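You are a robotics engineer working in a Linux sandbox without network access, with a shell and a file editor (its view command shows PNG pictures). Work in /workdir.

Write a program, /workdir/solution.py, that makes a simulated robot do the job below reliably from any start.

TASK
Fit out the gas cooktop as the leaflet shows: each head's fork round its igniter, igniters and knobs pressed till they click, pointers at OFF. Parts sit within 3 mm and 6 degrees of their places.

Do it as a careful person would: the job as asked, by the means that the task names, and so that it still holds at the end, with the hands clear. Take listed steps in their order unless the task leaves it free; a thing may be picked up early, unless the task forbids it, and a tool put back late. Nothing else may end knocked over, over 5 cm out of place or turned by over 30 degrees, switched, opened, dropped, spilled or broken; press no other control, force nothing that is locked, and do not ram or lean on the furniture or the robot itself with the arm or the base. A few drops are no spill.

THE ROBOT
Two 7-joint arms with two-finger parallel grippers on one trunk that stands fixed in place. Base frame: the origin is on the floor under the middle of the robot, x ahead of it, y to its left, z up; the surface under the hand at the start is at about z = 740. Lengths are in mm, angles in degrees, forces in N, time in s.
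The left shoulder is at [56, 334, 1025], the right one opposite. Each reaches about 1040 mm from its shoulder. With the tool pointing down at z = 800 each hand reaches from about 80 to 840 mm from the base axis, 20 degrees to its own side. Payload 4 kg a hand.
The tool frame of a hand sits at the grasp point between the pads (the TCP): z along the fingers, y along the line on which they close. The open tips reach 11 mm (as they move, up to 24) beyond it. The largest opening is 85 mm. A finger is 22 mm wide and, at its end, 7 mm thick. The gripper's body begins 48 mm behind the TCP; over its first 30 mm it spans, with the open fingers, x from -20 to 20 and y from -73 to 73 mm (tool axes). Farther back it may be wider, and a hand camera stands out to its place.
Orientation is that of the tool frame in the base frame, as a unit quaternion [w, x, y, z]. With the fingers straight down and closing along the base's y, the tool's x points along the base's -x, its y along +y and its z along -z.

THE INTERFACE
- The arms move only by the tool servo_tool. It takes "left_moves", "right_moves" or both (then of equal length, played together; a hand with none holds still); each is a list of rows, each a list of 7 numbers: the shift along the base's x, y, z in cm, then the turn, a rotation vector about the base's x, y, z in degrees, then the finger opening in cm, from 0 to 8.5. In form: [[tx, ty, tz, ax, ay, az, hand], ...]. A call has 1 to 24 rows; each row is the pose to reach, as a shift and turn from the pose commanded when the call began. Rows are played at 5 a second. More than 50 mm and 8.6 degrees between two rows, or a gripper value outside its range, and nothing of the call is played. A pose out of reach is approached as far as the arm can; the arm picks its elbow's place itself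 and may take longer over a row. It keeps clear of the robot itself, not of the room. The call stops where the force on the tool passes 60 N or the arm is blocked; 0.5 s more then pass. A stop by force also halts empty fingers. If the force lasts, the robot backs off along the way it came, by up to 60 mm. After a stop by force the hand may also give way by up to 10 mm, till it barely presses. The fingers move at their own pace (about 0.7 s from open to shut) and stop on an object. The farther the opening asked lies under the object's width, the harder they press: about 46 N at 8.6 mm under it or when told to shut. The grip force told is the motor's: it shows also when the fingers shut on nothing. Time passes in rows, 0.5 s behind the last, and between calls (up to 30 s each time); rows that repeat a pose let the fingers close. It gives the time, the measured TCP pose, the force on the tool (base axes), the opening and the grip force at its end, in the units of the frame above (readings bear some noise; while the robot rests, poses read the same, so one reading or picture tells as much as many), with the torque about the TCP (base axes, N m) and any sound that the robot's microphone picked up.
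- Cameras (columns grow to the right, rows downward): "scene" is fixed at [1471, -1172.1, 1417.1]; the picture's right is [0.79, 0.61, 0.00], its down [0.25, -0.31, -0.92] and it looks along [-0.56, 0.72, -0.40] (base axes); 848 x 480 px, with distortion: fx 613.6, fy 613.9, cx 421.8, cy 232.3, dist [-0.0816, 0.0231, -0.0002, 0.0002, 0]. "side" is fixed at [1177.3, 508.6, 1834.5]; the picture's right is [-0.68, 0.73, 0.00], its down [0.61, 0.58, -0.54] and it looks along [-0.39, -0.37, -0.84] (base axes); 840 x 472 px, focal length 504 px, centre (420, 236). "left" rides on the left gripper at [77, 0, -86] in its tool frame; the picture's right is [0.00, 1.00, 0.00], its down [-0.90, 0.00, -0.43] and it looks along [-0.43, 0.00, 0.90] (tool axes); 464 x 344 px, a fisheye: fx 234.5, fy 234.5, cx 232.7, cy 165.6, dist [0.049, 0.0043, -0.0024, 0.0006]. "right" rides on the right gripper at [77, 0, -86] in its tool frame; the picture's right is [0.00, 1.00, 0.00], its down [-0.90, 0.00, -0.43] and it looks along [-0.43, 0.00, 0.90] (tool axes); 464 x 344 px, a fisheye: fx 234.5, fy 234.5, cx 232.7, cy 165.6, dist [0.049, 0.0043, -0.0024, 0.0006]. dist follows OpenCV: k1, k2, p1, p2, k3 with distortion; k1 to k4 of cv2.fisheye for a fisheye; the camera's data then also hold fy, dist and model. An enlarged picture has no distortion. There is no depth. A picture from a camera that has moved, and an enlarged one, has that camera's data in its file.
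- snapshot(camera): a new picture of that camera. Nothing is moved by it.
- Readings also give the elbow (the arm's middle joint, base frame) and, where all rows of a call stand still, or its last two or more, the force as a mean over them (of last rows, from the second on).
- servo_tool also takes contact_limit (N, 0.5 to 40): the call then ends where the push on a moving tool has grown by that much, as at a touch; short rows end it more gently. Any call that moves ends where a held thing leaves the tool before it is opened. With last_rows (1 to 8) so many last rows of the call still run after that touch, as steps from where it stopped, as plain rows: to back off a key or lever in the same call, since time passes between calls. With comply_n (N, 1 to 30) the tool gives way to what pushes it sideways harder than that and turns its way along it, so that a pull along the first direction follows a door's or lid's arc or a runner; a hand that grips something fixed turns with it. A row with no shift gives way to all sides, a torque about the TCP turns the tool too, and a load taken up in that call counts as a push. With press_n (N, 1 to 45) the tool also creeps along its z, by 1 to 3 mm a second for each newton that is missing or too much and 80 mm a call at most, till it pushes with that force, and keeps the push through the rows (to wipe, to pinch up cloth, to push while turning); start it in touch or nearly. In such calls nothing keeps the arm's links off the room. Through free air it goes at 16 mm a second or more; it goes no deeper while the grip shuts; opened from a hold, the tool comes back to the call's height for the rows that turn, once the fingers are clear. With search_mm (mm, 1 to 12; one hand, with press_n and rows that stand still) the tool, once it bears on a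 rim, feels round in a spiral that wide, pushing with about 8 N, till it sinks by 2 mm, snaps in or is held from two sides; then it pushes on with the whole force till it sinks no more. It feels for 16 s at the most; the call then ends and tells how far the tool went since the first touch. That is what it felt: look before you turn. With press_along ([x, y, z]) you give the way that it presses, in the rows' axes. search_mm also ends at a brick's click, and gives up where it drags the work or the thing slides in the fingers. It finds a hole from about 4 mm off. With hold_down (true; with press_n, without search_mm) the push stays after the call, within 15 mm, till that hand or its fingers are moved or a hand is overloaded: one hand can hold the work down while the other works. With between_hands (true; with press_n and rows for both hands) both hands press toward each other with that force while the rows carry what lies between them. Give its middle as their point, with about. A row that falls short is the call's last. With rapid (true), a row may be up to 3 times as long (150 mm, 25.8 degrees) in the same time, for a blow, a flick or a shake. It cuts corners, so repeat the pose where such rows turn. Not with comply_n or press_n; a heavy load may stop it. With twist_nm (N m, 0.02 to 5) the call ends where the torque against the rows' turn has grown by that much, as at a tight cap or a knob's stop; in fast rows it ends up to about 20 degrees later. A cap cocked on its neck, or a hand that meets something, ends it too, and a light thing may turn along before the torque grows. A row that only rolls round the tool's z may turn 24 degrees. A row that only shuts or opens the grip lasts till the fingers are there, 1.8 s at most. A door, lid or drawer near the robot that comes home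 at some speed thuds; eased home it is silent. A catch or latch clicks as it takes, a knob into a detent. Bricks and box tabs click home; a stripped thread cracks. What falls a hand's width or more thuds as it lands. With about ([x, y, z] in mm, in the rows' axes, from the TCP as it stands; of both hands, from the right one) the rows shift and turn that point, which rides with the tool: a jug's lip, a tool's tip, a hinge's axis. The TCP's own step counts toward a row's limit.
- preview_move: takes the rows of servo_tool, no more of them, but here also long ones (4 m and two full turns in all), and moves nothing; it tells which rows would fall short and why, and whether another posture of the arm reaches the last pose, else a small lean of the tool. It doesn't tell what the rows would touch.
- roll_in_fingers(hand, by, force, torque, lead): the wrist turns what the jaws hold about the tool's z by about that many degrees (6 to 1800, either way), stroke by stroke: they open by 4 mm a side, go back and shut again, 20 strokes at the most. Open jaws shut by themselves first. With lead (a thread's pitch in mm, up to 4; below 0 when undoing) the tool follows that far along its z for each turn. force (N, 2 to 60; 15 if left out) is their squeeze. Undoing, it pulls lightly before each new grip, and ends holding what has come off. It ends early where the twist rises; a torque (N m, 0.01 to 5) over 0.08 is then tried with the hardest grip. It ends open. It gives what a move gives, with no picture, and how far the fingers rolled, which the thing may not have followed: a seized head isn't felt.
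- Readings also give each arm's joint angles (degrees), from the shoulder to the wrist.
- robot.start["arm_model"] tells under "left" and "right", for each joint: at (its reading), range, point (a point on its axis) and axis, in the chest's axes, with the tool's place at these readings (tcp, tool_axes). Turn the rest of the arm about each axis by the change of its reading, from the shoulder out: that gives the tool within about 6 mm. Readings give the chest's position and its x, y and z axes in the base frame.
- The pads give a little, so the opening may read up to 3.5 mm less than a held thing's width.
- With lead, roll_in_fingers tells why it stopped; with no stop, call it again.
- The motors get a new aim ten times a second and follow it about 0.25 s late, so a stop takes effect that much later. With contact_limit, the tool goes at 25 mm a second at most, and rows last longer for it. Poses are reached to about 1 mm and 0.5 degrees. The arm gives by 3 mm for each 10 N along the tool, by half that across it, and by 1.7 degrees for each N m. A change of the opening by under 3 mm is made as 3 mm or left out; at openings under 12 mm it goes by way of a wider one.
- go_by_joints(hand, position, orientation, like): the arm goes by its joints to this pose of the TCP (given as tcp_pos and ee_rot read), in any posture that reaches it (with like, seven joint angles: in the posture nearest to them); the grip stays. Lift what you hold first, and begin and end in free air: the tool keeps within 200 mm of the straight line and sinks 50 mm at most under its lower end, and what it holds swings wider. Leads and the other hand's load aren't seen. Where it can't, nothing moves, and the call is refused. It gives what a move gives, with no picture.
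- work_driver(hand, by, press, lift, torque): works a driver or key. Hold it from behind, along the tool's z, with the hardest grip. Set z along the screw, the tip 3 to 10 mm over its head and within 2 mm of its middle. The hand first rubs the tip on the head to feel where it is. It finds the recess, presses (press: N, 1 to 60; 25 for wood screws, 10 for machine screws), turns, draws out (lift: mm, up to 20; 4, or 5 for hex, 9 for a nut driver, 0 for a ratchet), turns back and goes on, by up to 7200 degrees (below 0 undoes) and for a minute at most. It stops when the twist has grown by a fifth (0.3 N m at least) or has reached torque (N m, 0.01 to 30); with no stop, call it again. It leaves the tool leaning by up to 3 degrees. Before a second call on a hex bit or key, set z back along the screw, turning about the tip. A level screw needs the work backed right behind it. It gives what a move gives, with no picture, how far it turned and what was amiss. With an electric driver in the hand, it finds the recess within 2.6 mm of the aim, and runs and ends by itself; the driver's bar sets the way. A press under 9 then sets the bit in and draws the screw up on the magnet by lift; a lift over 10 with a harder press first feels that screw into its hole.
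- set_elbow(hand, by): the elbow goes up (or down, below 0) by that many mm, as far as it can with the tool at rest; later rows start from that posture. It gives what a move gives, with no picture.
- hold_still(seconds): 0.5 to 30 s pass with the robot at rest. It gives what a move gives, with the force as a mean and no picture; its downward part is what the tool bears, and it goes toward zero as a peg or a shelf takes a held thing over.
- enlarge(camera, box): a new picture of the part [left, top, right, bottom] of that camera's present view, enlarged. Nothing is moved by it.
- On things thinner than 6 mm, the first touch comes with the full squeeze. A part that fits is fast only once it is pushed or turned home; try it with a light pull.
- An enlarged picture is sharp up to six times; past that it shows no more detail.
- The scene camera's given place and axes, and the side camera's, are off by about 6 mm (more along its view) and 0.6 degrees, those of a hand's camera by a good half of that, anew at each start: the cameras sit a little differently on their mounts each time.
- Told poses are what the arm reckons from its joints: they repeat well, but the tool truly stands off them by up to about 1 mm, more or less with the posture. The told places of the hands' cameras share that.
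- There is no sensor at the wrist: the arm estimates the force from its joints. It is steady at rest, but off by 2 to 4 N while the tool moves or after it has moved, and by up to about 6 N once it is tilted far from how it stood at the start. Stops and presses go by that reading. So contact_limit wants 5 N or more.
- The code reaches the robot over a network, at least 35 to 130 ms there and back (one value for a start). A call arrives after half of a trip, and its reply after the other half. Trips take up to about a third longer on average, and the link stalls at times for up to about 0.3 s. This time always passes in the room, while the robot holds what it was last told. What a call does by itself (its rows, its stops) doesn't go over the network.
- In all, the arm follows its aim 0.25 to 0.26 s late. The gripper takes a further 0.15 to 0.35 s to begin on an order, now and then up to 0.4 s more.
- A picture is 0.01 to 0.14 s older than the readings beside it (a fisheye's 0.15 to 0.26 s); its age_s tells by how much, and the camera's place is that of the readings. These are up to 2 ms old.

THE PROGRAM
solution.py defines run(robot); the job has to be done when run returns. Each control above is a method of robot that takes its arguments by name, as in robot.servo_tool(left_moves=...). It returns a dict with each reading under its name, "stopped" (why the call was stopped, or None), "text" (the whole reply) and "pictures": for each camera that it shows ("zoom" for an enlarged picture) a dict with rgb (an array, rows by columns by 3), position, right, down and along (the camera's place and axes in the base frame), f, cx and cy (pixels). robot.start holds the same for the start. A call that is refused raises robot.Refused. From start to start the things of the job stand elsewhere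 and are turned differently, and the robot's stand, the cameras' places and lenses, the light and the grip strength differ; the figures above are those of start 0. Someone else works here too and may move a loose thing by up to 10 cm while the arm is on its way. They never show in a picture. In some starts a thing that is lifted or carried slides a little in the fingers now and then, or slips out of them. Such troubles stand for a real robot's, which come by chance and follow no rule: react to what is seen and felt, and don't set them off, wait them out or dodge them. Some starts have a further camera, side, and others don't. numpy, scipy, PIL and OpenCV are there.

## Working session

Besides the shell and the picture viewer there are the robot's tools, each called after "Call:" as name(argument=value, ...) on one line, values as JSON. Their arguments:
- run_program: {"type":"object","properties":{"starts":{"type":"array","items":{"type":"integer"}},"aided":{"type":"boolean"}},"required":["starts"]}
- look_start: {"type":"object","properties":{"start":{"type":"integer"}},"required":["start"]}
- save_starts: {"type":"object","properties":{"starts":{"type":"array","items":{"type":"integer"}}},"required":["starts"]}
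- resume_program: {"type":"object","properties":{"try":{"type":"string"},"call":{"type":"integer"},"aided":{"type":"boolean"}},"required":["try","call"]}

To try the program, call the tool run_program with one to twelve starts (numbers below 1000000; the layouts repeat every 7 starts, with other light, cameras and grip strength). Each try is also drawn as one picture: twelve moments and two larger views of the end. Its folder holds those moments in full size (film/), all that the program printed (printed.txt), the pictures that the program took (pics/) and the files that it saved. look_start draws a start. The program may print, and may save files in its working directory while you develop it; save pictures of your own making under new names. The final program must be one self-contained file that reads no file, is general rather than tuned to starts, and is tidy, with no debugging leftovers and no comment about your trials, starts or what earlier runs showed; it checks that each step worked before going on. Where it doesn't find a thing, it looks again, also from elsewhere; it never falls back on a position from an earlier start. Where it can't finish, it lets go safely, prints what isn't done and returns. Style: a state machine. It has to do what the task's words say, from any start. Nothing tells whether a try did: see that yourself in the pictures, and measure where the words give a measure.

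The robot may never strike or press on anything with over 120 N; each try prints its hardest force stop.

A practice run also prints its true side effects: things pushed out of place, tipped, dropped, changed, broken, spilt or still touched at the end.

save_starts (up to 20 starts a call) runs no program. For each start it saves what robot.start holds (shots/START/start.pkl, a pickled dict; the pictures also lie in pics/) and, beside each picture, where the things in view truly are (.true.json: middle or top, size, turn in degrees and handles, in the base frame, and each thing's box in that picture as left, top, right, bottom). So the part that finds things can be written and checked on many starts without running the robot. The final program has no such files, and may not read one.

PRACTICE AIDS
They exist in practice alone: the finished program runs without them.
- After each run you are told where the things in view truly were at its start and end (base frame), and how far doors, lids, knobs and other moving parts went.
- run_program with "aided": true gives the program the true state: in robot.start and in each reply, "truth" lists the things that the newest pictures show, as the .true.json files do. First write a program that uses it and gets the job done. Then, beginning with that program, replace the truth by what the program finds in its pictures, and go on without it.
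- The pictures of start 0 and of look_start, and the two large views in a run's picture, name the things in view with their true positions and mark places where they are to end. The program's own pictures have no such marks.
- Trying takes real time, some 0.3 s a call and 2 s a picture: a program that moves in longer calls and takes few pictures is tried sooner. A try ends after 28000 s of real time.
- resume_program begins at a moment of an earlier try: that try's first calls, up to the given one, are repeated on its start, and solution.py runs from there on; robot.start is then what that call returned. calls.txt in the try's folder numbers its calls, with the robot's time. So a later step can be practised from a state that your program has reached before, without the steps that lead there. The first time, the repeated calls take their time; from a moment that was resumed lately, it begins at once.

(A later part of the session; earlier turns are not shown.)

```bash
cd /workdir && sed -n 1480,1942p solution.py
```

```text
        """The arm that looked, and for each of the spots its pictures of a ball there, from several sides."""
        arm, poses = plan_views(np.mean(spots, 0), distance, count, self.arms, self.things())
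        arm.opening, views = 85.0, [[] for _ in spots]
        for pose in poses:
            self.travel(arm, pose)
            views = [earlier + arm.look(spot, radius) for earlier, spot in zip(views, spots)]
        return arm, views

    def sight(self, thing, views, reach, turn):
        """Refit a thing that is known within `reach` mm and `turn` degrees.

        Returns how well it matches, or 0 if it is not there."""
        before, others = thing.pose, self.near(thing)
        turn = turn if thing.shape.symmetry > 5 and lean_of(before) < 25 else 0
        choose(thing, views, around(thing.pose, reach, 1), 0.6, others)
        choose(thing, views, around(thing.pose, 0, 1, turn, 1), 0.4, others)
        quality = fit(thing, views, (2, 2, 1, 0.01, 0.01, 3 if turn else 0.01), others)
        if quality > (0.55 if lean_of(before) < 25 else 0.4):
            return quality
        thing.pose = before
        return 0

    def recognise(self, arm, thing):
        """Whether a thing is at about its pose, and fits there better than the others of its kind."""
        shape, pose = thing.shape, thing.pose
        views, turn = self.close_up(arm, thing), 4 if shape in (GRATE, RACK) else shape.symmetry / 2
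        quality = self.sight(thing, views, 4, turn)
        return (quality > (0.75 if shape is RACK else 0) and self.share_in_view(views[0], thing) > 0.5
                and (not shape.dark or views[0].brightness(thing) < 0.55)
                and all(self.sight(Thing(rival, pose), views, 7, 180) < quality for rival in rivals(shape)))

    def inspect(self, part, spot):
        """Look closely for a part that lies anyhow at a spot; True if it is there."""
        shape, others = part.shape, self.things(part)
        _, (views,) = self.look_round([spot], shape.size + 28, max(190, 2.2 * shape.size), 3)
        if len(views) < 2:
            return False
        found = find_anyhow(shape, views, spot[:2], 22, spot[2] + spread(24, 6), 2 if shape is GRATE else 0.8, others)
        trials = [settle(Thing(shape, pose), views, others) for _, pose in best_few(shape, found, others, 20, 3, 12)]
        trials = [trial for trial in trials if could_rest(trial, others, 4) and convincing(trial, views, others)]
        if not trials:
            return False
        best = max(trials, key=lambda trial: agreement(trial, views, others))
        kin = [best] + [settle(Thing(rival, best.pose), views, others) for rival in rivals(shape)]
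        if max(kin, key=lambda trial: agreement(trial, views, others)) is best:
            part.pose = best.pose
        return part.pose is not None

    def see_held(self, just_taken=False):
        """Refit the part between the pads, where it may have slid, or turned as they shut; True if it is there."""
        move, arm, part = self.move, self.move.arm, self.move.part
        part.pose = arm.pose @ move.held
        if not self.holding():
            return False
        views = self.close_up(arm, part)
        part.pose = arm.pose @ move.held
        pads = level(*apply(arm.pose, (0, 0, tip_reach(arm.width) - 8)), heading_of(arm.pose))
        slides = [pads @ frame((x, 0, z)) @ inverse(pads) for x in spread(3, 0.5) for z in spread(8, 1)]
        choose(part, views, np.array(slides) @ part.pose, 0.25)
        if just_taken and part.shape.symmetry > 5 and part.shape is not GRATE:
            choose(part, views, around(part.pose, 0, 1, 12, 1), 0.3, reluctance=0.02)
        quality = fit_closely(part, views, (1, 0.4, 1.5, 1, 2, 2 if just_taken else 0.4), axes=pads)
        move.held = inverse(arm.pose) @ part.pose
        return quality > (0.45 if move.seat in self.seats else 0.3)

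    def see_seat(self, arm, seat):
        """Refit the cooktop from what lies round a seat, and the part that carries the seat."""
        spot, before = self.place(seat)[:3, 3], self.cooktop.pose
        views = arm.look(spot, 130) + (arm.look(spot, seat.shape.size + 22) if seat.shape.size < 50 else [])
        others = self.things(self.cooktop)
        choose(self.cooktop, views, around(before, 3, 0.75), 0.5, others)
        if fit(self.cooktop, views, (1.5, 1.5, 1.5, 0.1, 0.1, 0.3), others, frame(spot)) < 0.45:
            self.cooktop.pose = before
            return False
        for part in self.seated():
            part.pose = self.cooktop.pose @ inverse(before) @ part.pose
        base = seat.under and seat.under.part
        return not base or fit(base, views, (1, 1, 0.5, 0.1, 0.1, 1), self.things(base)) > 0.4

    def verify(self, arm, view):
        """Refit the loose parts that a wide view shows, and forget those that are not where they were."""
        for part in self.loose():
            if part.pose is None or unit(view.eye - part.pose[:3, 3])[2] < 0.8 or self.share_in_view(view, part) < 0.8:
                continue
            if not self.sight(part, [view], 2, 2) and not self.sight(part, self.close_up(arm, part), 4, 6):
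                self.forget(part)

    def scan(self, arm):
        """Look for the things whose place is not known among those that stand on the table in view."""
        view, z = arm.picture(WIDE), self.over_table(0)
        self.verify(arm, view)
        reach = 0.85 * (view.eye[2] - z)
        centre = view.eye + view.camera[:3, 2] * (z - view.eye[2]) / view.camera[2, 2]
        plan = Plan([view], centre[:2] - reach, centre[:2] + reach, 1.5)
        for shape in (GRATE, WOK_RING, RACK, *HEADS.values(), FLAME_RING, *CAPS.values(), KNOB, IGNITER):
            lost = [thing for thing in [*self.parts, self.rack] if thing.shape is shape and thing.pose is None]
            for pose in self.candidates(plan, shape, z, len(lost) + 3) if lost else []:
                thing = Thing(shape, pose)
                if lost and self.is_free(thing) and self.recognise(arm, thing):
                    lost.pop().pose = thing.pose

    def candidates(self, plan, shape, z, count):
        yaws = np.arange(0, shape.symmetry, 3) if shape in (GRATE, RACK) else [90]
        poses = [pose for score, pose in plan.matches(shape, z, yaws, count) if score > 0.45]
        if shape is IGNITER and self.rack.pose is not None:
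            poses = [self.rack.pose @ level(x, 0, 6.5) for x in (-45, 0, 45)] + poses
        return poses

    def share_in_view(self, view, thing):
        return view.shows(apply(thing.pose, thing.shape.edges[:, :3]), self.near(thing)).mean()

    def is_free(self, thing):
        """Whether a thing could stand there, beside those that are known."""
        cloud = apply(thing.pose, np.vstack([thing.shape.cloud(8), [0, 0, 0]])) + [0, 0, 4]
        others = [other for other in self.near(thing, 260) if other not in (self.leaflet, self.table)]
        return (clearance(cloud[None], others)[0] > -3.5
                and all(apart(other.pose, thing.pose) > 15 for other in others if other is not self.rack))

    # ------------------------------------------------------------ choosing

    def free_spots(self, part):
        """The relay spots with room for a part, as seats, the nearest first."""
        spots = [Seat('relay', part.shape, level(*position), 0) for position in RELAY_SPOTS]
        footprints = apply(np.array([self.place(spot) for spot in spots]), part.shape.cloud(8)) + [0, 0, 3]
        spots = [spot for spot, room in zip(spots, clearance(footprints, self.things(part))) if room > 8]
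        return sorted(spots, key=lambda spot: apart(self.place(spot), part.pose))

    def is_covered(self, part):
        """Whether a part lies so far under the plate's edge that it can't be lifted."""
        return clearance(apply(part.pose, part.shape.hull)[None] + [0, 0, 5], [self.cooktop])[0] < -4

    def best_move(self, part, seat):
        """The cheapest move that brings a part into a seat, if need be by way of a relay spot."""
        grasps, others = self.grasps[part.shape], self.things(part)
        turns = np.arange(part.shape.turns) * 360 / part.shape.turns
        pick = grasps.costs(self.arms, self.rested(part).pose, self.near(part, 400))
        if lean_of(part.pose) > (25 if part.shape.bands else 70) or self.is_covered(part):
            pick += np.inf
        place = grasps.costs(self.arms, self.place(seat), others)

        def move(cost, to, turn, index):
            return Move(cost, part, to, self.arms[index[0]], grasps.poses[index[1], index[2]], turn)

        costs, indices = pairings(pick, place)
        costs[(turns % part.shape.symmetry != 0) & (seat in self.seats)] = np.inf
        best = np.argmin(costs + np.abs(wrap(turns)) * 1e-4)
        moves = [move(costs[best], seat, turns[best], indices[best])]
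        awkward = costs[best] > 4 and np.isfinite(pick.min()) and seat in self.seats
        for spot in self.free_spots(part)[:8] if awkward else []:
            if apart(self.place(spot), part.pose) > 20:
                there = grasps.costs(self.arms, self.place(spot), others)
                (first, indices), (second, _) = pairings(pick, there), pairings(there, place)
                fits = (turns[:, None] + turns) % part.shape.symmetry == 0
                total = first + np.where(fits, second, np.inf).min(1) + 4
                moves.append(move(total.min(), spot, turns[total.argmin()], indices[total.argmin()]))
        return min(moves, key=lambda move: move.cost)

    def turning_over(self, part, grasps):
        """A move that brings an overturned part between the hands, and on from the other one to a free spot.

        At the meeting its top faces the taker, whose camera is on top, while the giver's is in front."""
        picks, spots = grasps.costs(self.arms, self.rested(part).pose, self.near(part, 400)), self.free_spots(part)
        if not (spots and np.isfinite(picks.min())):
            return None
        index, turn, way = np.unravel_index(picks.argmin(), picks.shape)
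        giver, taker, grasp = self.arms[index], self.arms[1 - index], grasps.poses[turn, way]
        attitudes = around(frame(turn=(90 * giver.side, 0, 0)), 0, 1, 180, 5)
        attitude = max(attitudes, key=lambda pose: (pose @ grasp)[0, 0])
        usual = self.grasps[part.shape]
        facing = np.argmax((attitude @ usual.poses[:, 0])[:, 2, 0])
        holds = raised(usual.poses[facing, :5], 0 if np.isfinite(usual.own[facing, :5]).all() else OVER_FORK)
        ends = [*itertools.product(spots, range(0, 360, 15), holds)]
        tools = np.array([self.place(spot, turn) @ hold for spot, turn, hold in ends])
        costs = tool_costs([taker], tools, grasps.cloud, self.things(part))[0] + (tilt_of(tools) / 16) ** 2
        costs += np.linalg.norm(tools[:, :2, 3] - MEETINGS[0][:2], axis=1) / 200
        spot, turn, hold = ends[costs.argmin()]
        onward = Move(costs.min(), part, spot, taker, hold, turn)
        onward.origin = self.place(spot, turn)
        for x, y, height in MEETINGS if np.isfinite(onward.cost) else []:
            meeting = shifted(attitude, (x, y * giver.side, self.over_table(height)))
            if all(arm.can_follow([self.home(arm), backed(tool, LOOK), tool])
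                   for arm, tool in ((giver, meeting @ grasp), (taker, meeting @ hold))):
                return Move(picks.min() + onward.cost, part, None, giver, grasp, meeting=meeting, onward=onward)

    def rescue(self, part):
        """A move for a part that can't go to a seat from where it lies: to a free spot, or else just aside."""
        others, spots = self.things(part), [self.place(spot) for spot in self.free_spots(part)[:7]]
        overturned = part.shape.flat and lean_of(part.pose) > 125
        table = Grasps(part.shape, overturned)
        grasps, liftable = table.poses[np.isfinite(table.own)], spots and not self.is_covered(part)
        move = overturned and liftable and self.turning_over(part, table)
        if move:
            return move
        if part.shape.bands and not (overturned and lean_of(part.pose) > 160):
            holds = Holds(self.rested(part), self.arms, others)
            grasps = holds.as_it_lies() if holds.lean > 25 else grasps
            plan = liftable and plan_righting(holds, spots)
            if plan:
                cost, arm, grasp, end = plan
                return Move(cost, part, Seat('relay', part.shape, inverse(self.cooktop.pose) @ end, 0), arm, grasp)
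        for move in self.clearings(part):
            if np.isfinite(move.cost):
                return move
        plan = plan_drag(self.rested(part), grasps, self.arms, others)
        if plan:
            cost, arm, tool, stroke = plan
            return Move(cost, part, None, arm, inverse(part.pose) @ tool, stroke=stroke)

    def clearings(self, part):
        """Moves that take the loose parts close beside a part away; the big ones stay off the plate."""
        outline = apply(part.pose, part.shape.hull)[None] - [0, 0, 30]
        for other in self.at_hand():
            if other is not part and clearance(outline, [other])[0] < 18:
                yield from (self.best_move(other, spot) for spot in self.free_spots(other)
                            if apart(self.place(spot), part.pose) > 90 + other.shape.size
                            and (other.shape.size < 50 or spot.pose[2, 3] < 0))

    # ------------------------------------------------------------ states

    def set_up(self):
        for arm in self.arms:
            if not any(arm.unfold(self.home(arm)) for _ in range(3)):
                return self.report
            if not arm.calibrate():
                arm.follow([shifted(self.home(arm), (60, arm.side * 60, -60))])
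                arm.calibrate()
        return self.find_cooktop

    def find_cooktop(self):
        beside, above = [arm.picture(WIDE) for arm in self.arms], []
        for x in (600, 680, 540):
            for arm in self.arms:
                self.travel(arm, tool_pose((x, arm.side * 90, self.over_table(300)), -20 * arm.side, 10))
                above.append(arm.picture(WIDE))
            plan = Plan(above, (350, -350), (1000, 350), 3)
            self.cooktop.pose = plan.matches(COOKTOP, self.over_table(PLATE), np.arange(60, 120, 1.5), 1)[0][1]
            refit = functools.partial(fit, sigma=(5, 5, 8, 0.01, 0.01, 2), windows=(5, 3, 2))
            refit(self.cooktop, above)
            if any(refit(Thing(COOKTOP, self.cooktop.pose), [view]) > 0.6 for view in above):
                break
        else:
            return self.finish
        self.table.pose = level(0, 0, self.cooktop.pose[2, 3] - PLATE)
        poses = [self.cooktop.pose @ level(x, 280 + y, -PLATE, yaw)
                 for x in spread(180, 8) for y in spread(32, 8) for yaw in spread(9, 3)]
        choose_sheet(self.leaflet, beside + above, poses, [self.cooktop])
        return self.survey

    def survey(self):
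        """Look over the table from one place after another, until every part's place is known."""
        places = [(540, 430, 10), (720, 430, 20)], [(400, 450, 5), (600, 260, 10), (780, 300, 25), (640, 560, 15)]
        for group, arm in itertools.product(places, self.arms[::-1]):
            for x, y, tilt in group:
                if any(thing.pose is None for thing in [*self.parts, self.rack]):
                    self.travel(arm, tool_pose((x, arm.side * y, self.over_table(320)), 0, tilt))
                    self.scan(arm)
        return self.hunt

    def hunt(self):
        """Search the next spot for a missing part, which may lie in any attitude and on anything."""
        part = next((part for part in self.loose() if part.pose is None and self.unsearched[part]), None)
        if not part:
            return self.choose_move
        shape, last_seen = part.shape, len(self.unsearched[part]) > len(SEARCH_SPOTS)
        spot, found = self.ground(self.unsearched[part].pop(0)) + [0, 0, 10], []
        reach, step = (120, 2) if shape is GRATE else (60, 1.25)
        tiles = [spot + [*shift, 0] for shift in itertools.product({reach - 120, 120 - reach}, repeat=2)]
        arm, pictures = self.look_round(tiles, 95 + shape.size, 330, 2)
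        self.verify(arm, arm.picture(WIDE))
        for tile, views in zip(tiles, pictures):
            if views:
                poses = find_anyhow(shape, views, tile[:2], reach, self.over_table(np.arange(5, 115, 9)), step,
                                    self.things())
                found += best_few(shape, poses, self.things(), 4, 25, 180)
        found.sort(key=lambda item: item[0] * (np.linalg.norm(shape.middle(item[1]) - spot) / 500 - 1))
        likely = [shape.middle(pose) for _, pose in best_few(shape, found, self.things(), 3 + last_seen, 25, 180)]
        any(self.inspect(part, place) for place in likely + [spot] * last_seen)
        return self.hunt

    def lose(self, part):
        self.forget(part)
        return self.hunt

    def choose_move(self):
        """Take the next step of the leaflet: go on with the part last handled, or else with the one best at hand."""
        step = next(([s for s in step if not s.part] for step in self.steps if not all(s.part for s in step)), [])
        last, moves = self.move and self.move.part, []
        for shape in {seat.shape: None for seat in step}:
            parts = [part for part in self.at_hand() if part.shape is shape]
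            options = [[self.best_move(part, seat) for part in parts] for seat in step if seat.shape is shape]
            pairs = linear_sum_assignment([[min(move.cost, 99) for move in row] for row in options])
            moves += [options[row][column] for row, column in zip(*pairs)]
        moves.sort(key=lambda move: (not (move.part is last and (move.cost < 99 or lean_of(last.pose) > 4)), move.cost))
        for move in moves:
            self.move = move if np.isfinite(move.cost) else self.rescue(move.part)
            if self.move:
                self.tries[self.move.part] += 1
                return self.approach if self.move.stroke is None else self.drag
        return self.finish

    def drag(self):
        move, arm, part = self.move, self.move.arm, self.move.part
        pose, arm.opening = part.pose @ move.grasp, TIPS
        if self.travel(arm, raised(pose, 40)) and arm.lower(pose, [16, 7]) and not arm.feel(raised(pose, -12), 2, 6):
            arm.stroke(move.stroke)
            part.pose = shifted(part.pose, move.stroke)
        arm.snags.append(pose)
        arm.follow([raised(arm.pose, 12)], 4)
        arm.follow([raised(arm.pose, LOOK)])
        return self.lose(part)

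    def approach(self):
        move, arm, part = self.move, self.move.arm, self.move.part
        arm.opening = min(part.shape.width + PLAY, 85)
        if not self.travel(arm, raised(part.pose @ move.grasp, LOOK)):
            self.park(arm)
            return self.choose_move
        if not self.sight(part, self.close_up(arm, part), 5, 12 if part.shape is GRATE else part.shape.symmetry / 2):
            arm.snags.append(arm.pose)
            return self.lose(part)
        return self.grasp if alike(part.pose, move.origin, 5, 6) else self.choose_move

    def grasp(self):
        move, arm, part = self.move, self.move.arm, self.move.part
        move.origin, pose = part.pose, part.pose @ move.grasp
        tips = apply(pose, self.grasps[part.shape].cloud)[:, 2].min()
        top = apply(part.pose, part.shape.hull)[:, 2].max() - tips
        if arm.lower(pose, [top + 14, top + 4]) and arm.feel(pose, 5):
            arm.grip(0)
            move.held = inverse(arm.pose) @ part.pose
            move.held[1, 3] = inverse(move.grasp)[1, 3]
            if self.holding() and arm.follow([raised(pose, 20)], 6) and self.see_held(just_taken=True):
                return self.carry if move.seat else self.hand_over
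        arm.snags.append(pose)
        return self.put_back

    def hand_over(self):
        """Pass an overturned part to the other hand, which then holds it the right way up."""
        move, giver, part, onward = self.move, self.move.arm, self.move.part, self.move.onward
        taker, homes = onward.arm, {arm: self.home(arm) for arm in self.arms}
        self.park(taker)
        taker.opening = min(part.shape.width + PLAY, 85)
        if not (self.travel(giver, homes[giver], part) and self.see_held()):
            return self.put_back
        ready = giver.follow([move.meeting @ inverse(move.held)], 35)
        part.pose = giver.pose @ move.held
        if ready and self.holding() and taker.follow([backed(part.pose @ onward.grasp, LOOK)]):
            views, hand = self.close_up(taker, part), [Thing(hand_shape(giver.width), giver.pose)]
            choose(part, views, part.pose @ around(frame(), 5, 1), 0.6, hand)
            seen = fit(part, views, (2, 2, 2, 1, 1, 1), hand) > 0.45
            pose = part.pose @ onward.grasp
            if seen and all(taker.follow([backed(pose, gap)], 25) for gap in (26, 16)) and taker.feel(pose, 5):
                taker.grip(0)
                onward.held = inverse(taker.pose) @ part.pose
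                self.move = onward if self.holding(onward) else move
        first, second = (giver, taker) if self.move is onward else (taker, giver)
        first.grip(part.shape.width + PLAY)
        if not alike(first.pose, homes[first], 6, 4):
            first.follow([backed(first.pose, LOOK), homes[first]], 35)
        second.follow([homes[second]], 35)
        return self.carry if self.move is onward and self.see_held(just_taken=True) else self.put_back

    def put_back(self):
        """Set whatever is still held down where it came from, and look for the part anew."""
        move, arm, part = self.move, self.move.arm, self.move.part
        pose = move.origin @ inverse(move.held)
        if self.holding() and self.travel(arm, raised(pose, 30), part) and arm.lower(pose, [19, 11]):
            self.set_down(pose, 4)
            part.pose = move.origin
        arm.grip(part.shape.width + PLAY)
        arm.follow([raised(arm.pose, LOOK)])
        return self.lose(part)

    def carry(self):
        """Bring the part near its seat, to where the camera sees the seat beyond it."""
        arm, part, seat = self.move.arm, self.move.part, self.move.seat
        heading = np.radians(heading_of(self.goal()))
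        back = part.shape.width / 2 + 14 if seat.entry and part.shape.size < 50 else 0
        pose = shifted(self.goal(), (-back * np.cos(heading), -back * np.sin(heading), seat.entry + 30))
        arrived = self.travel(arm, pose, part)
        if not (self.see_held() and arrived):
            return self.put_back
        if seat.entry:
            self.see_seat(arm, seat)
        return self.align

    def align(self):
        arm, entry = self.move.arm, self.move.seat.entry
        for _ in range(3):
            goal = self.goal()
            arrived = (arm.follow([raised(goal, max(arm.pose[2, 3] - goal[2, 3], entry + 22))], 20)
                       and arm.lower(goal, [entry + 13, entry + 5]))
            if not (self.see_held() and arrived):
                return self.put_back
            if np.linalg.norm((self.goal() - goal)[:3, 3] * [1, 1, 0.3]) < 1:
                break
        return self.seat_part

    def seat_part(self):
        arm, seat = self.move.arm, self.move.seat
        arm.clicked = False
        self.set_down(self.goal(), 3.5 if seat.clicks else 2.5 if seat.entry else np.inf)
        if seat.clicks and self.holding() and not arm.clicked:
            arm.press(0.55 * arm.squeeze)
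        return self.release

    def release(self):
        arm, part = self.move.arm, self.move.part
        part.pose = arm.pose @ self.move.held
        arm.grip(part.shape.width + PLAY)
        arm.follow([raised(arm.pose, 30), raised(arm.pose, LOOK)], 25)
        return self.check

    def check(self):
        move, arm, part, seat = self.move, self.move.arm, self.move.part, self.move.seat
        views, others, place = self.close_up(arm, part), self.near(part), self.place(seat, move.turn)
        trials = [Thing(part.shape, part.pose), part]
        turn = 6 if part.shape.symmetry == 360 else 0
        choose(part, views, [*around(part.pose, 2, 0.5), *around(place, 2, 0.5, turn, 2)], 0.3, others)
        qualities = [fit_closely(trial, views, (1, 1, 1, 1.5, 1.5, 2), others) for trial in trials]
        part.pose, snapped = trials[np.argmax(qualities)].pose, seat.clicks and arm.clicked
        if max(qualities) < (0.4 if snapped or part.shape in CAPS.values() else 0.6):
            return self.lose(part)
        off = inverse(place) @ part.pose
        if lean_of(part.pose) < 3:
            part.pose = upright(part.pose)
        most_lean = min(120 / part.shape.size, 4)
        misfit = max(apart(place, part.pose) / 2.2, abs(off[2, 3]) / 3, lean_of(off) / most_lean)
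        if misfit < (2 if snapped else 1) and (part.shape.symmetry == 5 or abs(yaw_of(off)) < 5):
            if snapped or not seat.clicks:
                seat.part, part.pose = part, place if snapped else part.pose
            elif move.pushes:
                return self.push_home
        return self.choose_move

    def push_home(self):
        """Press a part that has not clicked yet with the finger tips, which can push harder than the grip."""
        move, arm, part = self.move, self.move.arm, self.move.part
        arm.grip(TIPS)
        pose = self.goal()
        top = apply(part.pose, (0, 0, part.shape.top[1]))
        pose = shifted(pose, top - apply(pose, (-10, 0, tip_reach(TIPS))))
        arm.lower(pose, [16, 7])
        arm.feel(raised(pose, -2), 2.5)
        while move.pushes and not arm.clicked:
            arm.press(move.pushes.pop(0))
        arm.follow([raised(pose, 20)], 25)
        arm.opening = part.shape.width + PLAY
        arm.follow([raised(self.goal(), LOOK)], 25)
        return self.check

    def finish(self):
        for arm in self.arms:
            self.travel(arm, self.home(arm))
        return self.report

    def report(self):
        undone = [seat.name for seat in self.seats if not seat.part]
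        print('Not done: ' + ', '.join(undone) if undone else 'The cooktop is fitted out.')


def run(robot):
    Job(robot).run()
```

Call:
run_program(starts=[300,301,302,303,304,305,306,307,308,309,310,311], aided=false)

```text
start 300: the program ran to its end; ended at 743 s after 477 calls; force stops 0; side effects: none; picture: runs/028_start300/film.png
truly, at the start (base frame, mm): gas cooktop middle [692.0, -5.0, 772.0], turned 94.0 degrees; large burner head middle [781.0, -295.0, 746.0], turned 84.0 degrees; large burner cap middle [481.0, -295.0, 746.0], turned 101.0 degrees; pan grate middle [764.0, -466.0, 766.0], turned 69.0 degrees; medium burner head middle [683.0, -290.0, 746.0], turned 81.0 degrees; medium burner cap middle [639.0, 282.0, 746.0], turned 98.0 degrees; pan grate middle [466.0, -464.0, 766.0], turned 71.0 degrees; small burner head middle [583.0, -281.0, 746.0], turned 95.0 degrees; small burner cap middle [563.0, 305.0, 746.0], turned 73.0 degrees; pan grate middle [513.0, 445.0, 766.0], turned 93.0 degrees; flame ring middle [682.0, 372.0, 747.0], turned 62.0 degrees; wok ring middle [698.0, 537.0, 752.0], turned 90.0 degrees; igniter middle [785.0, 275.0, 763.0], turned 90.0 degrees; burner knob middle [896.0, 294.0, 752.0], turned 77.0 degrees; igniter middle [740.0, 275.0, 763.0], turned 90.0 degrees; burner knob middle [768.0, 405.0, 752.0], turned 119.0 degrees
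truly, at the end (base frame, mm): gas cooktop middle [692.0, -5.0, 772.0], turned 94.0 degrees; large burner head middle [616.0, -115.0, 800.0], turned 95.0 degrees; large burner cap middle [625.0, -115.0, 815.0], turned 75.0 degrees; pan grate middle [624.0, -115.0, 812.0], turned 94.0 degrees; medium burner head middle [567.0, 92.0, 800.0], turned 93.0 degrees; medium burner cap middle [574.0, 92.0, 807.0], turned 91.0 degrees; pan grate middle [574.0, 93.0, 812.0], turned 94.0 degrees; small burner head middle [766.0, 106.0, 800.0], turned 94.0 degrees; small burner cap middle [774.0, 106.0, 807.0], turned 92.0 degrees; pan grate middle [774.0, 106.0, 812.0], turned 94.0 degrees; flame ring middle [625.0, -115.0, 807.0], turned 20.0 degrees; wok ring middle [625.0, -114.0, 844.0], turned 4.0 degrees; igniter middle [741.0, 104.0, 804.0], turned 77.0 degrees; burner knob middle [855.0, -39.0, 803.0], turned 94.0 degrees; igniter middle [582.0, -118.0, 804.0], turned 56.0 degrees; burner knob middle [863.0, -163.0, 803.0], turned 94.0 degrees
The cooktop is fitted out.

start 301: the program ran to its end; ended at 775 s after 478 calls; force stops 0; side effects: none; picture: runs/028_start301/film.png
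truly, at the start (base frame, mm): gas cooktop middle [657.0, -15.0, 772.0], turned 88.0 degrees; large burner head middle [782.0, -295.0, 746.0], turned 94.0 degrees; large burner cap middle [490.0, -304.0, 746.0], turned 82.0 degrees; pan grate middle [820.0, -466.0, 766.0], turned 65.0 degrees; medium burner head middle [683.0, -296.0, 746.0], turned 101.0 degrees; medium burner cap middle [635.0, 284.0, 746.0], turned 75.0 degrees; pan grate middle [552.0, -503.0, 766.0], turned 100.0 degrees; small burner head middle [577.0, -328.0, 746.0], turned 95.0 degrees; small burner cap middle [484.0, 268.0, 746.0], turned 57.0 degrees; pan grate middle [510.0, 477.0, 766.0], turned 102.0 degrees; flame ring middle [725.0, 337.0, 747.0], turned 86.0 degrees; wok ring middle [696.0, 563.0, 752.0], turned 89.0 degrees; igniter middle [785.0, 275.0, 763.0], turned 90.0 degrees; burner knob middle [868.0, 309.0, 752.0], turned 93.0 degrees; igniter middle [740.0, 275.0, 763.0], turned 90.0 degrees; burner knob middle [903.0, 394.0, 752.0], turned 86.0 degrees
truly, at the end (base frame, mm): gas cooktop middle [657.0, -15.0, 772.0], turned 88.0 degrees; large burner head middle [571.0, -117.0, 800.0], turned 88.0 degrees; large burner cap middle [579.0, -118.0, 815.0], turned 65.0 degrees; pan grate middle [579.0, -117.0, 812.0], turned 89.0 degrees; medium burner head middle [542.0, 94.0, 800.0], turned 89.0 degrees; medium burner cap middle [550.0, 94.0, 807.0], turned 57.0 degrees; pan grate middle [550.0, 93.0, 812.0], turned 88.0 degrees; small burner head middle [742.0, 88.0, 800.0], turned 88.0 degrees; small burner cap middle [750.0, 88.0, 807.0], turned 111.0 degrees; pan grate middle [750.0, 87.0, 812.0], turned 88.0 degrees; flame ring middle [579.0, -117.0, 807.0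], turned -5.0 degrees; wok ring middle [579.0, -117.0, 844.0], turned -2.0 degrees; igniter middle [717.0, 88.0, 804.0], turned 75.0 degrees; burner knob middle [815.0, -66.0, 803.0], turned 88.0 degrees; igniter middle [536.0, -116.0, 804.0], turned 56.0 degrees; burner knob middle [813.0, -128.0, 803.0], turned 87.0 degrees
The cooktop is fitted out.

start 302: the program ran to its end; ended at 707 s after 471 calls; force stops 0; side effects: none; picture: runs/028_start302/film.png
truly, at the start (base frame, mm): gas cooktop middle [655.0, 12.0, 772.0], turned 90.0 degrees; large burner head middle [805.0, -306.0, 746.0], turned 78.0 degrees; large burner cap middle [412.0, -279.0, 746.0], turned 80.0 degrees; pan grate middle [769.0, -488.0, 766.0], turned 79.0 degrees; medium burner head middle [682.0, -275.0, 746.0], turned 87.0 degrees; medium burner cap middle [608.0, 322.0, 746.0], turned 74.0 degrees; pan grate middle [478.0, -460.0, 766.0], turned 98.0 degrees; small burner head middle [581.0, -260.0, 746.0], turned 95.0 degrees; small burner cap middle [514.0, 290.0, 746.0], turned 106.0 degrees; pan grate middle [450.0, 458.0, 766.0], turned 90.0 degrees; flame ring middle [693.0, 380.0, 747.0], turned 97.0 degrees; wok ring middle [664.0, 495.0, 752.0], turned 85.0 degrees; igniter middle [785.0, 275.0, 763.0], turned 90.0 degrees; burner knob middle [909.0, 331.0, 752.0], turned 88.0 degrees; igniter middle [740.0, 275.0, 763.0], turned 90.0 degrees; burner knob middle [786.0, 337.0, 752.0], turned 92.0 degrees
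truly, at the end (base frame, mm): gas cooktop middle [655.0, 12.0, 772.0], turned 90.0 degrees; large burner head middle [572.0, -93.0, 800.0], turned 90.0 degrees; large burner cap middle [581.0, -93.0, 815.0], turned 116.0 degrees; pan grate middle [580.0, -92.0, 812.0], turned 90.0 degrees; medium burner head middle [537.0, 118.0, 800.0], turned 90.0 degrees; medium burner cap middle [545.0, 118.0, 807.0], turned 49.0 degrees; pan grate middle [545.0, 117.0, 812.0], turned 90.0 degrees; small burner head middle [737.0, 118.0, 800.0], turned 90.0 degrees; small burner cap middle [746.0, 117.0, 807.0], turned 126.0 degrees; pan grate middle [746.0, 117.0, 812.0], turned 90.0 degrees; flame ring middle [581.0, -93.0, 807.0], turned 53.0 degrees; wok ring middle [581.0, -93.0, 844.0], turned 0.0 degrees; igniter middle [712.0, 117.0, 804.0], turned 76.0 degrees; burner knob middle [815.0, -95.0, 803.0], turned 90.0 degrees; igniter middle [507.0, 117.0, 804.0], turned 72.0 degrees; burner knob middle [815.0, -33.0, 803.0], turned 90.0 degrees
The cooktop is fitted out.

start 303: the program ran to its end; ended at 741 s after 484 calls; force stops 0; side effects: none; picture: runs/028_start303/film.png
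truly, at the start (base frame, mm): gas cooktop middle [666.0, -10.0, 772.0], turned 90.0 degrees; large burner head middle [783.0, -316.0, 746.0], turned 81.0 degrees; large burner cap middle [419.0, -288.0, 746.0], turned 97.0 degrees; pan grate middle [779.0, -477.0, 766.0], turned 79.0 degrees; medium burner head middle [679.0, -315.0, 746.0], turned 83.0 degrees; medium burner cap middle [631.0, 280.0, 746.0], turned 82.0 degrees; pan grate middle [478.0, -443.0, 766.0], turned 96.0 degrees; small burner head middle [564.0, -283.0, 746.0], turned 104.0 degrees; small burner cap middle [454.0, 258.0, 746.0], turned 91.0 degrees; pan grate middle [484.0, 453.0, 766.0], turned 93.0 degrees; flame ring middle [707.0, 362.0, 747.0], turned 88.0 degrees; wok ring middle [696.0, 489.0, 752.0], turned 96.0 degrees; igniter middle [785.0, 275.0, 763.0], turned 90.0 degrees; burner knob middle [914.0, 274.0, 752.0], turned 81.0 degrees; igniter middle [740.0, 275.0, 763.0], turned 90.0 degrees; burner knob middle [857.0, 432.0, 752.0], turned 88.0 degrees
truly, at the end (base frame, mm): gas cooktop middle [666.0, -10.0, 772.0], turned 90.0 degrees; large burner head middle [583.0, -115.0, 800.0], turned 90.0 degrees; large burner cap middle [591.0, -115.0, 815.0], turned -178.0 degrees; pan grate middle [592.0, -115.0, 812.0], turned 90.0 degrees; medium burner head middle [547.0, 95.0, 800.0], turned 91.0 degrees; medium burner cap middle [555.0, 95.0, 807.0], turned 82.0 degrees; pan grate middle [555.0, 95.0, 812.0], turned 90.0 degrees; small burner head middle [747.0, 96.0, 800.0], turned 90.0 degrees; small burner cap middle [756.0, 95.0, 807.0], turned 142.0 degrees; pan grate middle [756.0, 95.0, 812.0], turned 90.0 degrees; flame ring middle [592.0, -116.0, 807.0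], turned 48.0 degrees; wok ring middle [591.0, -116.0, 844.0], turned 0.0 degrees; igniter middle [722.0, 95.0, 804.0], turned 76.0 degrees; burner knob middle [826.0, -117.0, 803.0], turned 89.0 degrees; igniter middle [548.0, -116.0, 804.0], turned 51.0 degrees; burner knob middle [827.0, -179.0, 803.0], turned 94.0 degrees
The cooktop is fitted out.

start 304: the program ran to its end; ended at 730 s after 472 calls; force stops 0; side effects: none; picture: runs/028_start304/film.png
truly, at the start (base frame, mm): gas cooktop middle [678.0, -9.0, 772.0], turned 85.0 degrees; large burner head middle [776.0, -307.0, 746.0], turned 95.0 degrees; large burner cap middle [468.0, -312.0, 746.0], turned 65.0 degrees; pan grate middle [748.0, -468.0, 766.0], turned 80.0 degrees; medium burner head middle [680.0, -287.0, 746.0], turned 91.0 degrees; medium burner cap middle [608.0, 303.0, 746.0], turned 84.0 degrees; pan grate middle [468.0, -485.0, 766.0], turned 95.0 degrees; small burner head middle [592.0, -313.0, 746.0], turned 106.0 degrees; small burner cap middle [501.0, 280.0, 746.0], turned 79.0 degrees; pan grate middle [493.0, 461.0, 766.0], turned 75.0 degrees; flame ring middle [666.0, 394.0, 747.0], turned 79.0 degrees; wok ring middle [693.0, 551.0, 752.0], turned 88.0 degrees; igniter middle [785.0, 275.0, 763.0], turned 90.0 degrees; burner knob middle [808.0, 335.0, 752.0], turned 63.0 degrees; igniter middle [740.0, 275.0, 763.0], turned 90.0 degrees; burner knob middle [884.0, 367.0, 752.0], turned 77.0 degrees
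truly, at the end (base frame, mm): gas cooktop middle [678.0, -9.0, 772.0], turned 85.0 degrees; large burner head middle [587.0, -107.0, 800.0], turned 86.0 degrees; large burner cap middle [597.0, -107.0, 815.0], turned 60.0 degrees; pan grate middle [577.0, 105.0, 812.0], turned 85.0 degrees; medium burner head middle [569.0, 105.0, 800.0], turned 84.0 degrees; medium burner cap middle [578.0, 104.0, 807.0], turned 60.0 degrees; pan grate middle [595.0, -107.0, 812.0], turned 85.0 degrees; small burner head middle [768.0, 89.0, 800.0], turned 86.0 degrees; small burner cap middle [777.0, 89.0, 807.0], turned 119.0 degrees; pan grate middle [776.0, 88.0, 812.0], turned 85.0 degrees; flame ring middle [596.0, -107.0, 807.0], turned 41.0 degrees; wok ring middle [595.0, -108.0, 844.0], turned -5.0 degrees; igniter middle [743.0, 91.0, 804.0], turned 77.0 degrees; burner knob middle [824.0, -191.0, 803.0], turned 85.0 degrees; igniter middle [552.0, -104.0, 804.0], turned 57.0 degrees; burner knob middle [834.0, -67.0, 803.0], turned 83.0 degrees
The cooktop is fitted out.

start 305: the program ran to its end; ended at 1115 s after 639 calls; force stops 0; side effects: none; picture: runs/028_start305/film.png
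truly, at the start (base frame, mm): gas cooktop middle [689.0, -4.0, 772.0], turned 94.0 degrees; large burner head middle [790.0, -299.0, 746.0], turned 67.0 degrees; large burner cap middle [455.0, -300.0, 746.0], turned 90.0 degrees; pan grate middle [769.0, -465.0, 766.0], turned 84.0 degrees; medium burner head middle [678.0, -313.0, 746.0], turned 109.0 degrees; medium burner cap middle [624.0, 306.0, 746.0], turned 81.0 degrees; pan grate middle [493.0, -469.0, 766.0], turned 83.0 degrees; small burner head middle [586.0, -303.0, 746.0], turned 94.0 degrees; small burner cap middle [445.0, 297.0, 746.0], turned 78.0 degrees; pan grate middle [489.0, 478.0, 766.0], turned 96.0 degrees; flame ring middle [699.0, 395.0, 747.0], turned 86.0 degrees; wok ring middle [683.0, 542.0, 752.0], turned 104.0 degrees; igniter middle [785.0, 275.0, 763.0], turned 90.0 degrees; burner knob middle [856.0, 340.0, 752.0], turned 74.0 degrees; igniter middle [740.0, 275.0, 763.0], turned 90.0 degrees; burner knob middle [773.0, 422.0, 752.0], turned 90.0 degrees
truly, at the end (base frame, mm): gas cooktop middle [689.0, -4.0, 772.0], turned 94.0 degrees; large burner head middle [613.0, -115.0, 800.0], turned 94.0 degrees; large burner cap middle [622.0, -115.0, 815.0], turned 79.0 degrees; pan grate middle [622.0, -114.0, 812.0], turned 94.0 degrees; medium burner head middle [563.0, 92.0, 800.0], turned 93.0 degrees; medium burner cap middle [571.0, 92.0, 807.0], turned 41.0 degrees; pan grate middle [571.0, 92.0, 812.0], turned 94.0 degrees; small burner head middle [762.0, 106.0, 800.0], turned 94.0 degrees; small burner cap middle [771.0, 106.0, 807.0], turned 106.0 degrees; pan grate middle [771.0, 106.0, 812.0], turned 94.0 degrees; flame ring middle [623.0, -114.0, 807.0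], turned 40.0 degrees; wok ring middle [622.0, -115.0, 844.0], turned 4.0 degrees; igniter middle [533.0, 89.0, 804.0], turned 70.0 degrees; burner knob middle [856.0, -100.0, 803.0], turned 95.0 degrees; igniter middle [579.0, -118.0, 804.0], turned 61.0 degrees; burner knob middle [852.0, -39.0, 803.0], turned 94.0 degrees
The cooktop is fitted out.

start 306: the program ran to its end; ended at 774 s after 501 calls; force stops 0; side effects: none; picture: runs/028_start306/film.png
truly, at the start (base frame, mm): gas cooktop middle [689.0, -13.0, 772.0], turned 89.0 degrees; large burner head middle [825.0, -297.0, 746.0], turned 103.0 degrees; large burner cap middle [510.0, -312.0, 746.0], turned 92.0 degrees; pan grate middle [737.0, -451.0, 766.0], turned 86.0 degrees; medium burner head middle [692.0, -293.0, 746.0], turned 59.0 degrees; medium burner cap middle [611.0, 289.0, 746.0], turned 81.0 degrees; pan grate middle [509.0, -492.0, 766.0], turned 90.0 degrees; small burner head middle [595.0, -304.0, 746.0], turned 93.0 degrees; small burner cap middle [500.0, 277.0, 746.0], turned 105.0 degrees; pan grate middle [506.0, 469.0, 766.0], turned 123.0 degrees; flame ring middle [691.0, 398.0, 747.0], turned 102.0 degrees; wok ring middle [705.0, 530.0, 752.0], turned 90.0 degrees; igniter middle [785.0, 275.0, 763.0], turned 90.0 degrees; burner knob middle [869.0, 291.0, 752.0], turned 89.0 degrees; igniter middle [740.0, 275.0, 763.0], turned 90.0 degrees; burner knob middle [774.0, 344.0, 752.0], turned 84.0 degrees
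truly, at the end (base frame, mm): gas cooktop middle [689.0, -13.0, 772.0], turned 89.0 degrees; large burner head middle [604.0, -117.0, 800.0], turned 89.0 degrees; large burner cap middle [613.0, -118.0, 815.0], turned 116.0 degrees; pan grate middle [580.0, 93.0, 812.0], turned 89.0 degrees; medium burner head middle [572.0, 93.0, 800.0], turned 90.0 degrees; medium burner cap middle [581.0, 94.0, 807.0], turned 70.0 degrees; pan grate middle [612.0, -117.0, 812.0], turned 89.0 degrees; small burner head middle [772.0, 90.0, 800.0], turned 89.0 degrees; small burner cap middle [781.0, 90.0, 807.0], turned 145.0 degrees; pan grate middle [781.0, 90.0, 812.0], turned 89.0 degrees; flame ring middle [612.0, -117.0, 807.0], turned 62.0 degrees; wok ring middle [612.0, -117.0, 844.0], turned -1.0 degrees; igniter middle [747.0, 91.0, 804.0], turned 76.0 degrees; burner knob middle [848.0, -62.0, 803.0], turned 88.0 degrees; igniter middle [569.0, -117.0, 804.0], turned 55.0 degrees; burner knob middle [847.0, -124.0, 803.0], turned 89.0 degrees
The cooktop is fitted out.

start 307: the program ran to its end; ended at 949 s after 560 calls; force stops 0; side effects: none; picture: runs/028_start307/film.png
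truly, at the start (base frame, mm): gas cooktop middle [692.0, -5.0, 772.0], turned 94.0 degrees; large burner head middle [781.0, -295.0, 746.0], turned 84.0 degrees; large burner cap middle [481.0, -295.0, 746.0], turned 101.0 degrees; pan grate middle [764.0, -466.0, 766.0], turned 69.0 degrees; medium burner head middle [683.0, -290.0, 746.0], turned 81.0 degrees; medium burner cap middle [639.0, 282.0, 746.0], turned 98.0 degrees; pan grate middle [466.0, -464.0, 766.0], turned 71.0 degrees; small burner head middle [583.0, -281.0, 746.0], turned 95.0 degrees; small burner cap middle [563.0, 305.0, 746.0], turned 73.0 degrees; pan grate middle [513.0, 445.0, 766.0], turned 93.0 degrees; flame ring middle [682.0, 372.0, 747.0], turned 62.0 degrees; wok ring middle [698.0, 537.0, 752.0], turned 90.0 degrees; igniter middle [785.0, 275.0, 763.0], turned 90.0 degrees; burner knob middle [896.0, 294.0, 752.0], turned 77.0 degrees; igniter middle [740.0, 275.0, 763.0], turned 90.0 degrees; burner knob middle [768.0, 405.0, 752.0], turned 119.0 degrees
truly, at the end (base frame, mm): gas cooktop middle [692.0, -5.0, 772.0], turned 94.0 degrees; large burner head middle [616.0, -115.0, 800.0], turned 93.0 degrees; large burner cap middle [625.0, -115.0, 815.0], turned 95.0 degrees; pan grate middle [624.0, -114.0, 812.0], turned 94.0 degrees; medium burner head middle [567.0, 92.0, 800.0], turned 94.0 degrees; medium burner cap middle [575.0, 92.0, 807.0], turned 102.0 degrees; pan grate middle [575.0, 92.0, 812.0], turned 94.0 degrees; small burner head middle [766.0, 106.0, 800.0], turned 93.0 degrees; small burner cap middle [774.0, 107.0, 807.0], turned 97.0 degrees; pan grate middle [775.0, 106.0, 812.0], turned 94.0 degrees; flame ring middle [625.0, -114.0, 807.0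], turned 39.0 degrees; wok ring middle [625.0, -115.0, 844.0], turned 4.0 degrees; igniter middle [741.0, 104.0, 804.0], turned 76.0 degrees; burner knob middle [855.0, -39.0, 803.0], turned 94.0 degrees; igniter middle [537.0, 90.0, 804.0], turned 74.0 degrees; burner knob middle [863.0, -163.0, 803.0], turned 94.0 degrees
The cooktop is fitted out.

start 308: the program ran to its end; ended at 1017 s after 596 calls; force stops 0; side effects: none; picture: runs/028_start308/film.png
truly, at the start (base frame, mm): gas cooktop middle [657.0, -15.0, 772.0], turned 88.0 degrees; large burner head middle [782.0, -295.0, 746.0], turned 94.0 degrees; large burner cap middle [490.0, -304.0, 746.0], turned 82.0 degrees; pan grate middle [820.0, -466.0, 766.0], turned 65.0 degrees; medium burner head middle [683.0, -296.0, 746.0], turned 101.0 degrees; medium burner cap middle [635.0, 284.0, 746.0], turned 75.0 degrees; pan grate middle [552.0, -503.0, 766.0], turned 100.0 degrees; small burner head middle [577.0, -328.0, 746.0], turned 95.0 degrees; small burner cap middle [484.0, 268.0, 746.0], turned 57.0 degrees; pan grate middle [510.0, 477.0, 766.0], turned 102.0 degrees; flame ring middle [725.0, 337.0, 747.0], turned 86.0 degrees; wok ring middle [696.0, 563.0, 752.0], turned 89.0 degrees; igniter middle [785.0, 275.0, 763.0], turned 90.0 degrees; burner knob middle [868.0, 309.0, 752.0], turned 93.0 degrees; igniter middle [740.0, 275.0, 763.0], turned 90.0 degrees; burner knob middle [903.0, 394.0, 752.0], turned 86.0 degrees
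truly, at the end (base frame, mm): gas cooktop middle [657.0, -15.0, 772.0], turned 88.0 degrees; large burner head middle [570.0, -117.0, 801.0], turned 84.0 degrees; large burner cap middle [578.0, -118.0, 816.0], turned 80.0 degrees; pan grate middle [579.0, -117.0, 812.0], turned 88.0 degrees; medium burner head middle [541.0, 94.0, 800.0], turned 88.0 degrees; medium burner cap middle [549.0, 93.0, 807.0], turned 67.0 degrees; pan grate middle [550.0, 93.0, 812.0], turned 88.0 degrees; small burner head middle [741.0, 88.0, 800.0], turned 89.0 degrees; small burner cap middle [750.0, 88.0, 807.0], turned 98.0 degrees; pan grate middle [751.0, 87.0, 812.0], turned 88.0 degrees; flame ring middle [579.0, -118.0, 808.0], turned 84.0 degrees; wok ring middle [579.0, -118.0, 844.0], turned -2.0 degrees; igniter middle [717.0, 88.0, 804.0], turned 75.0 degrees; burner knob middle [815.0, -66.0, 803.0], turned 89.0 degrees; igniter middle [536.0, -116.0, 805.0], turned 51.0 degrees; burner knob middle [813.0, -128.0, 803.0], turned 88.0 degrees
The cooktop is fitted out.

start 309: the program ran to its end; ended at 1694 s after 785 calls; force stops 0; side effects: none; picture: runs/028_start309/film.png
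truly, at the start (base frame, mm): gas cooktop middle [655.0, 12.0, 772.0], turned 90.0 degrees; large burner head middle [805.0, -306.0, 746.0], turned 78.0 degrees; large burner cap middle [412.0, -279.0, 746.0], turned 80.0 degrees; pan grate middle [769.0, -488.0, 766.0], turned 79.0 degrees; medium burner head middle [682.0, -275.0, 746.0], turned 87.0 degrees; medium burner cap middle [608.0, 322.0, 746.0], turned 74.0 degrees; pan grate middle [478.0, -460.0, 766.0], turned 98.0 degrees; small burner head middle [581.0, -260.0, 746.0], turned 95.0 degrees; small burner cap middle [514.0, 290.0, 746.0], turned 106.0 degrees; pan grate middle [450.0, 458.0, 766.0], turned 90.0 degrees; flame ring middle [693.0, 380.0, 747.0], turned 97.0 degrees; wok ring middle [664.0, 495.0, 752.0], turned 85.0 degrees; igniter middle [785.0, 275.0, 763.0], turned 90.0 degrees; burner knob middle [909.0, 331.0, 752.0], turned 88.0 degrees; igniter middle [740.0, 275.0, 763.0], turned 90.0 degrees; burner knob middle [786.0, 337.0, 752.0], turned 92.0 degrees
truly, at the end (base frame, mm): gas cooktop middle [655.0, 12.0, 772.0], turned 90.0 degrees; large burner head middle [572.0, -93.0, 800.0], turned 90.0 degrees; large burner cap middle [580.0, -92.0, 815.0], turned 135.0 degrees; pan grate middle [580.0, -92.0, 812.0], turned 90.0 degrees; medium burner head middle [537.0, 117.0, 801.0], turned 92.0 degrees; medium burner cap middle [545.0, 117.0, 808.0], turned 54.0 degrees; pan grate middle [546.0, 118.0, 812.0], turned 90.0 degrees; small burner head middle [737.0, 117.0, 800.0], turned 88.0 degrees; small burner cap middle [745.0, 116.0, 807.0], turned 127.0 degrees; pan grate middle [746.0, 118.0, 812.0], turned 90.0 degrees; flame ring middle [581.0, -93.0, 807.0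], turned 57.0 degrees; wok ring middle [581.0, -93.0, 844.0], turned 0.0 degrees; igniter middle [507.0, 117.0, 804.0], turned 73.0 degrees; burner knob middle [815.0, -95.0, 803.0], turned 90.0 degrees; igniter middle [537.0, -93.0, 804.0], turned 57.0 degrees; burner knob middle [815.0, -157.0, 803.0], turned 90.0 degrees
The cooktop is fitted out.

start 310: the program ran to its end; ended at 685 s after 442 calls; force stops 0; side effects: none; picture: runs/028_start310/film.png
truly, at the start (base frame, mm): gas cooktop middle [666.0, -10.0, 772.0], turned 90.0 degrees; large burner head middle [783.0, -316.0, 746.0], turned 81.0 degrees; large burner cap middle [419.0, -288.0, 746.0], turned 97.0 degrees; pan grate middle [779.0, -477.0, 766.0], turned 79.0 degrees; medium burner head middle [679.0, -315.0, 746.0], turned 83.0 degrees; medium burner cap middle [631.0, 280.0, 746.0], turned 82.0 degrees; pan grate middle [478.0, -443.0, 766.0], turned 96.0 degrees; small burner head middle [564.0, -283.0, 746.0], turned 104.0 degrees; small burner cap middle [454.0, 258.0, 746.0], turned 91.0 degrees; pan grate middle [484.0, 453.0, 766.0], turned 93.0 degrees; flame ring middle [707.0, 362.0, 747.0], turned 88.0 degrees; wok ring middle [696.0, 489.0, 752.0], turned 96.0 degrees; igniter middle [785.0, 275.0, 763.0], turned 90.0 degrees; burner knob middle [914.0, 274.0, 752.0], turned 81.0 degrees; igniter middle [740.0, 275.0, 763.0], turned 90.0 degrees; burner knob middle [857.0, 432.0, 752.0], turned 88.0 degrees
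truly, at the end (base frame, mm): gas cooktop middle [666.0, -10.0, 772.0], turned 90.0 degrees; large burner head middle [583.0, -115.0, 800.0], turned 90.0 degrees; large burner cap middle [592.0, -115.0, 815.0], turned 152.0 degrees; pan grate middle [592.0, -115.0, 812.0], turned 90.0 degrees; medium burner head middle [547.0, 95.0, 800.0], turned 90.0 degrees; medium burner cap middle [555.0, 94.0, 807.0], turned 82.0 degrees; pan grate middle [555.0, 94.0, 812.0], turned 90.0 degrees; small burner head middle [747.0, 95.0, 800.0], turned 91.0 degrees; small burner cap middle [755.0, 96.0, 807.0], turned 144.0 degrees; pan grate middle [754.0, 95.0, 812.0], turned 90.0 degrees; flame ring middle [592.0, -116.0, 807.0], turned 59.0 degrees; wok ring middle [592.0, -116.0, 844.0], turned 0.0 degrees; igniter middle [722.0, 95.0, 804.0], turned 78.0 degrees; burner knob middle [826.0, -55.0, 803.0], turned 90.0 degrees; igniter middle [548.0, -116.0, 804.0], turned 52.0 degrees; burner knob middle [827.0, -179.0, 803.0], turned 91.0 degrees
The cooktop is fitted out.

start 311: the program ran to its end; ended at 1138 s after 643 calls; force stops 0; side effects: none; picture: runs/028_start311/film.png
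truly, at the start (base frame, mm): gas cooktop middle [678.0, -9.0, 772.0], turned 85.0 degrees; large burner head middle [776.0, -307.0, 746.0], turned 95.0 degrees; large burner cap middle [468.0, -312.0, 746.0], turned 65.0 degrees; pan grate middle [748.0, -468.0, 766.0], turned 80.0 degrees; medium burner head middle [680.0, -287.0, 746.0], turned 91.0 degrees; medium burner cap middle [608.0, 303.0, 746.0], turned 84.0 degrees; pan grate middle [468.0, -485.0, 766.0], turned 95.0 degrees; small burner head middle [592.0, -313.0, 746.0], turned 106.0 degrees; small burner cap middle [501.0, 280.0, 746.0], turned 79.0 degrees; pan grate middle [493.0, 461.0, 766.0], turned 75.0 degrees; flame ring middle [666.0, 394.0, 747.0], turned 79.0 degrees; wok ring middle [693.0, 551.0, 752.0], turned 88.0 degrees; igniter middle [785.0, 275.0, 763.0], turned 90.0 degrees; burner knob middle [808.0, 335.0, 752.0], turned 63.0 degrees; igniter middle [740.0, 275.0, 763.0], turned 90.0 degrees; burner knob middle [884.0, 367.0, 752.0], turned 77.0 degrees
truly, at the end (base frame, mm): gas cooktop middle [678.0, -9.0, 772.0], turned 85.0 degrees; large burner head middle [586.0, -106.0, 800.0], turned 86.0 degrees; large burner cap middle [595.0, -107.0, 815.0], turned 71.0 degrees; pan grate middle [577.0, 105.0, 812.0], turned 85.0 degrees; medium burner head middle [569.0, 106.0, 800.0], turned 84.0 degrees; medium burner cap middle [576.0, 105.0, 807.0], turned 75.0 degrees; pan grate middle [594.0, -108.0, 812.0], turned 85.0 degrees; small burner head middle [768.0, 89.0, 800.0], turned 85.0 degrees; small burner cap middle [777.0, 89.0, 807.0], turned 120.0 degrees; pan grate middle [776.0, 89.0, 812.0], turned 85.0 degrees; flame ring middle [595.0, -107.0, 807.0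], turned 35.0 degrees; wok ring middle [595.0, -108.0, 844.0], turned -5.0 degrees; igniter middle [743.0, 91.0, 804.0], turned 77.0 degrees; burner knob middle [824.0, -191.0, 803.0], turned 85.0 degrees; igniter middle [539.0, 108.0, 804.0], turned 72.0 degrees; burner knob middle [834.0, -67.0, 803.0], turned 84.0 degrees
The cooktop is fitted out.
```

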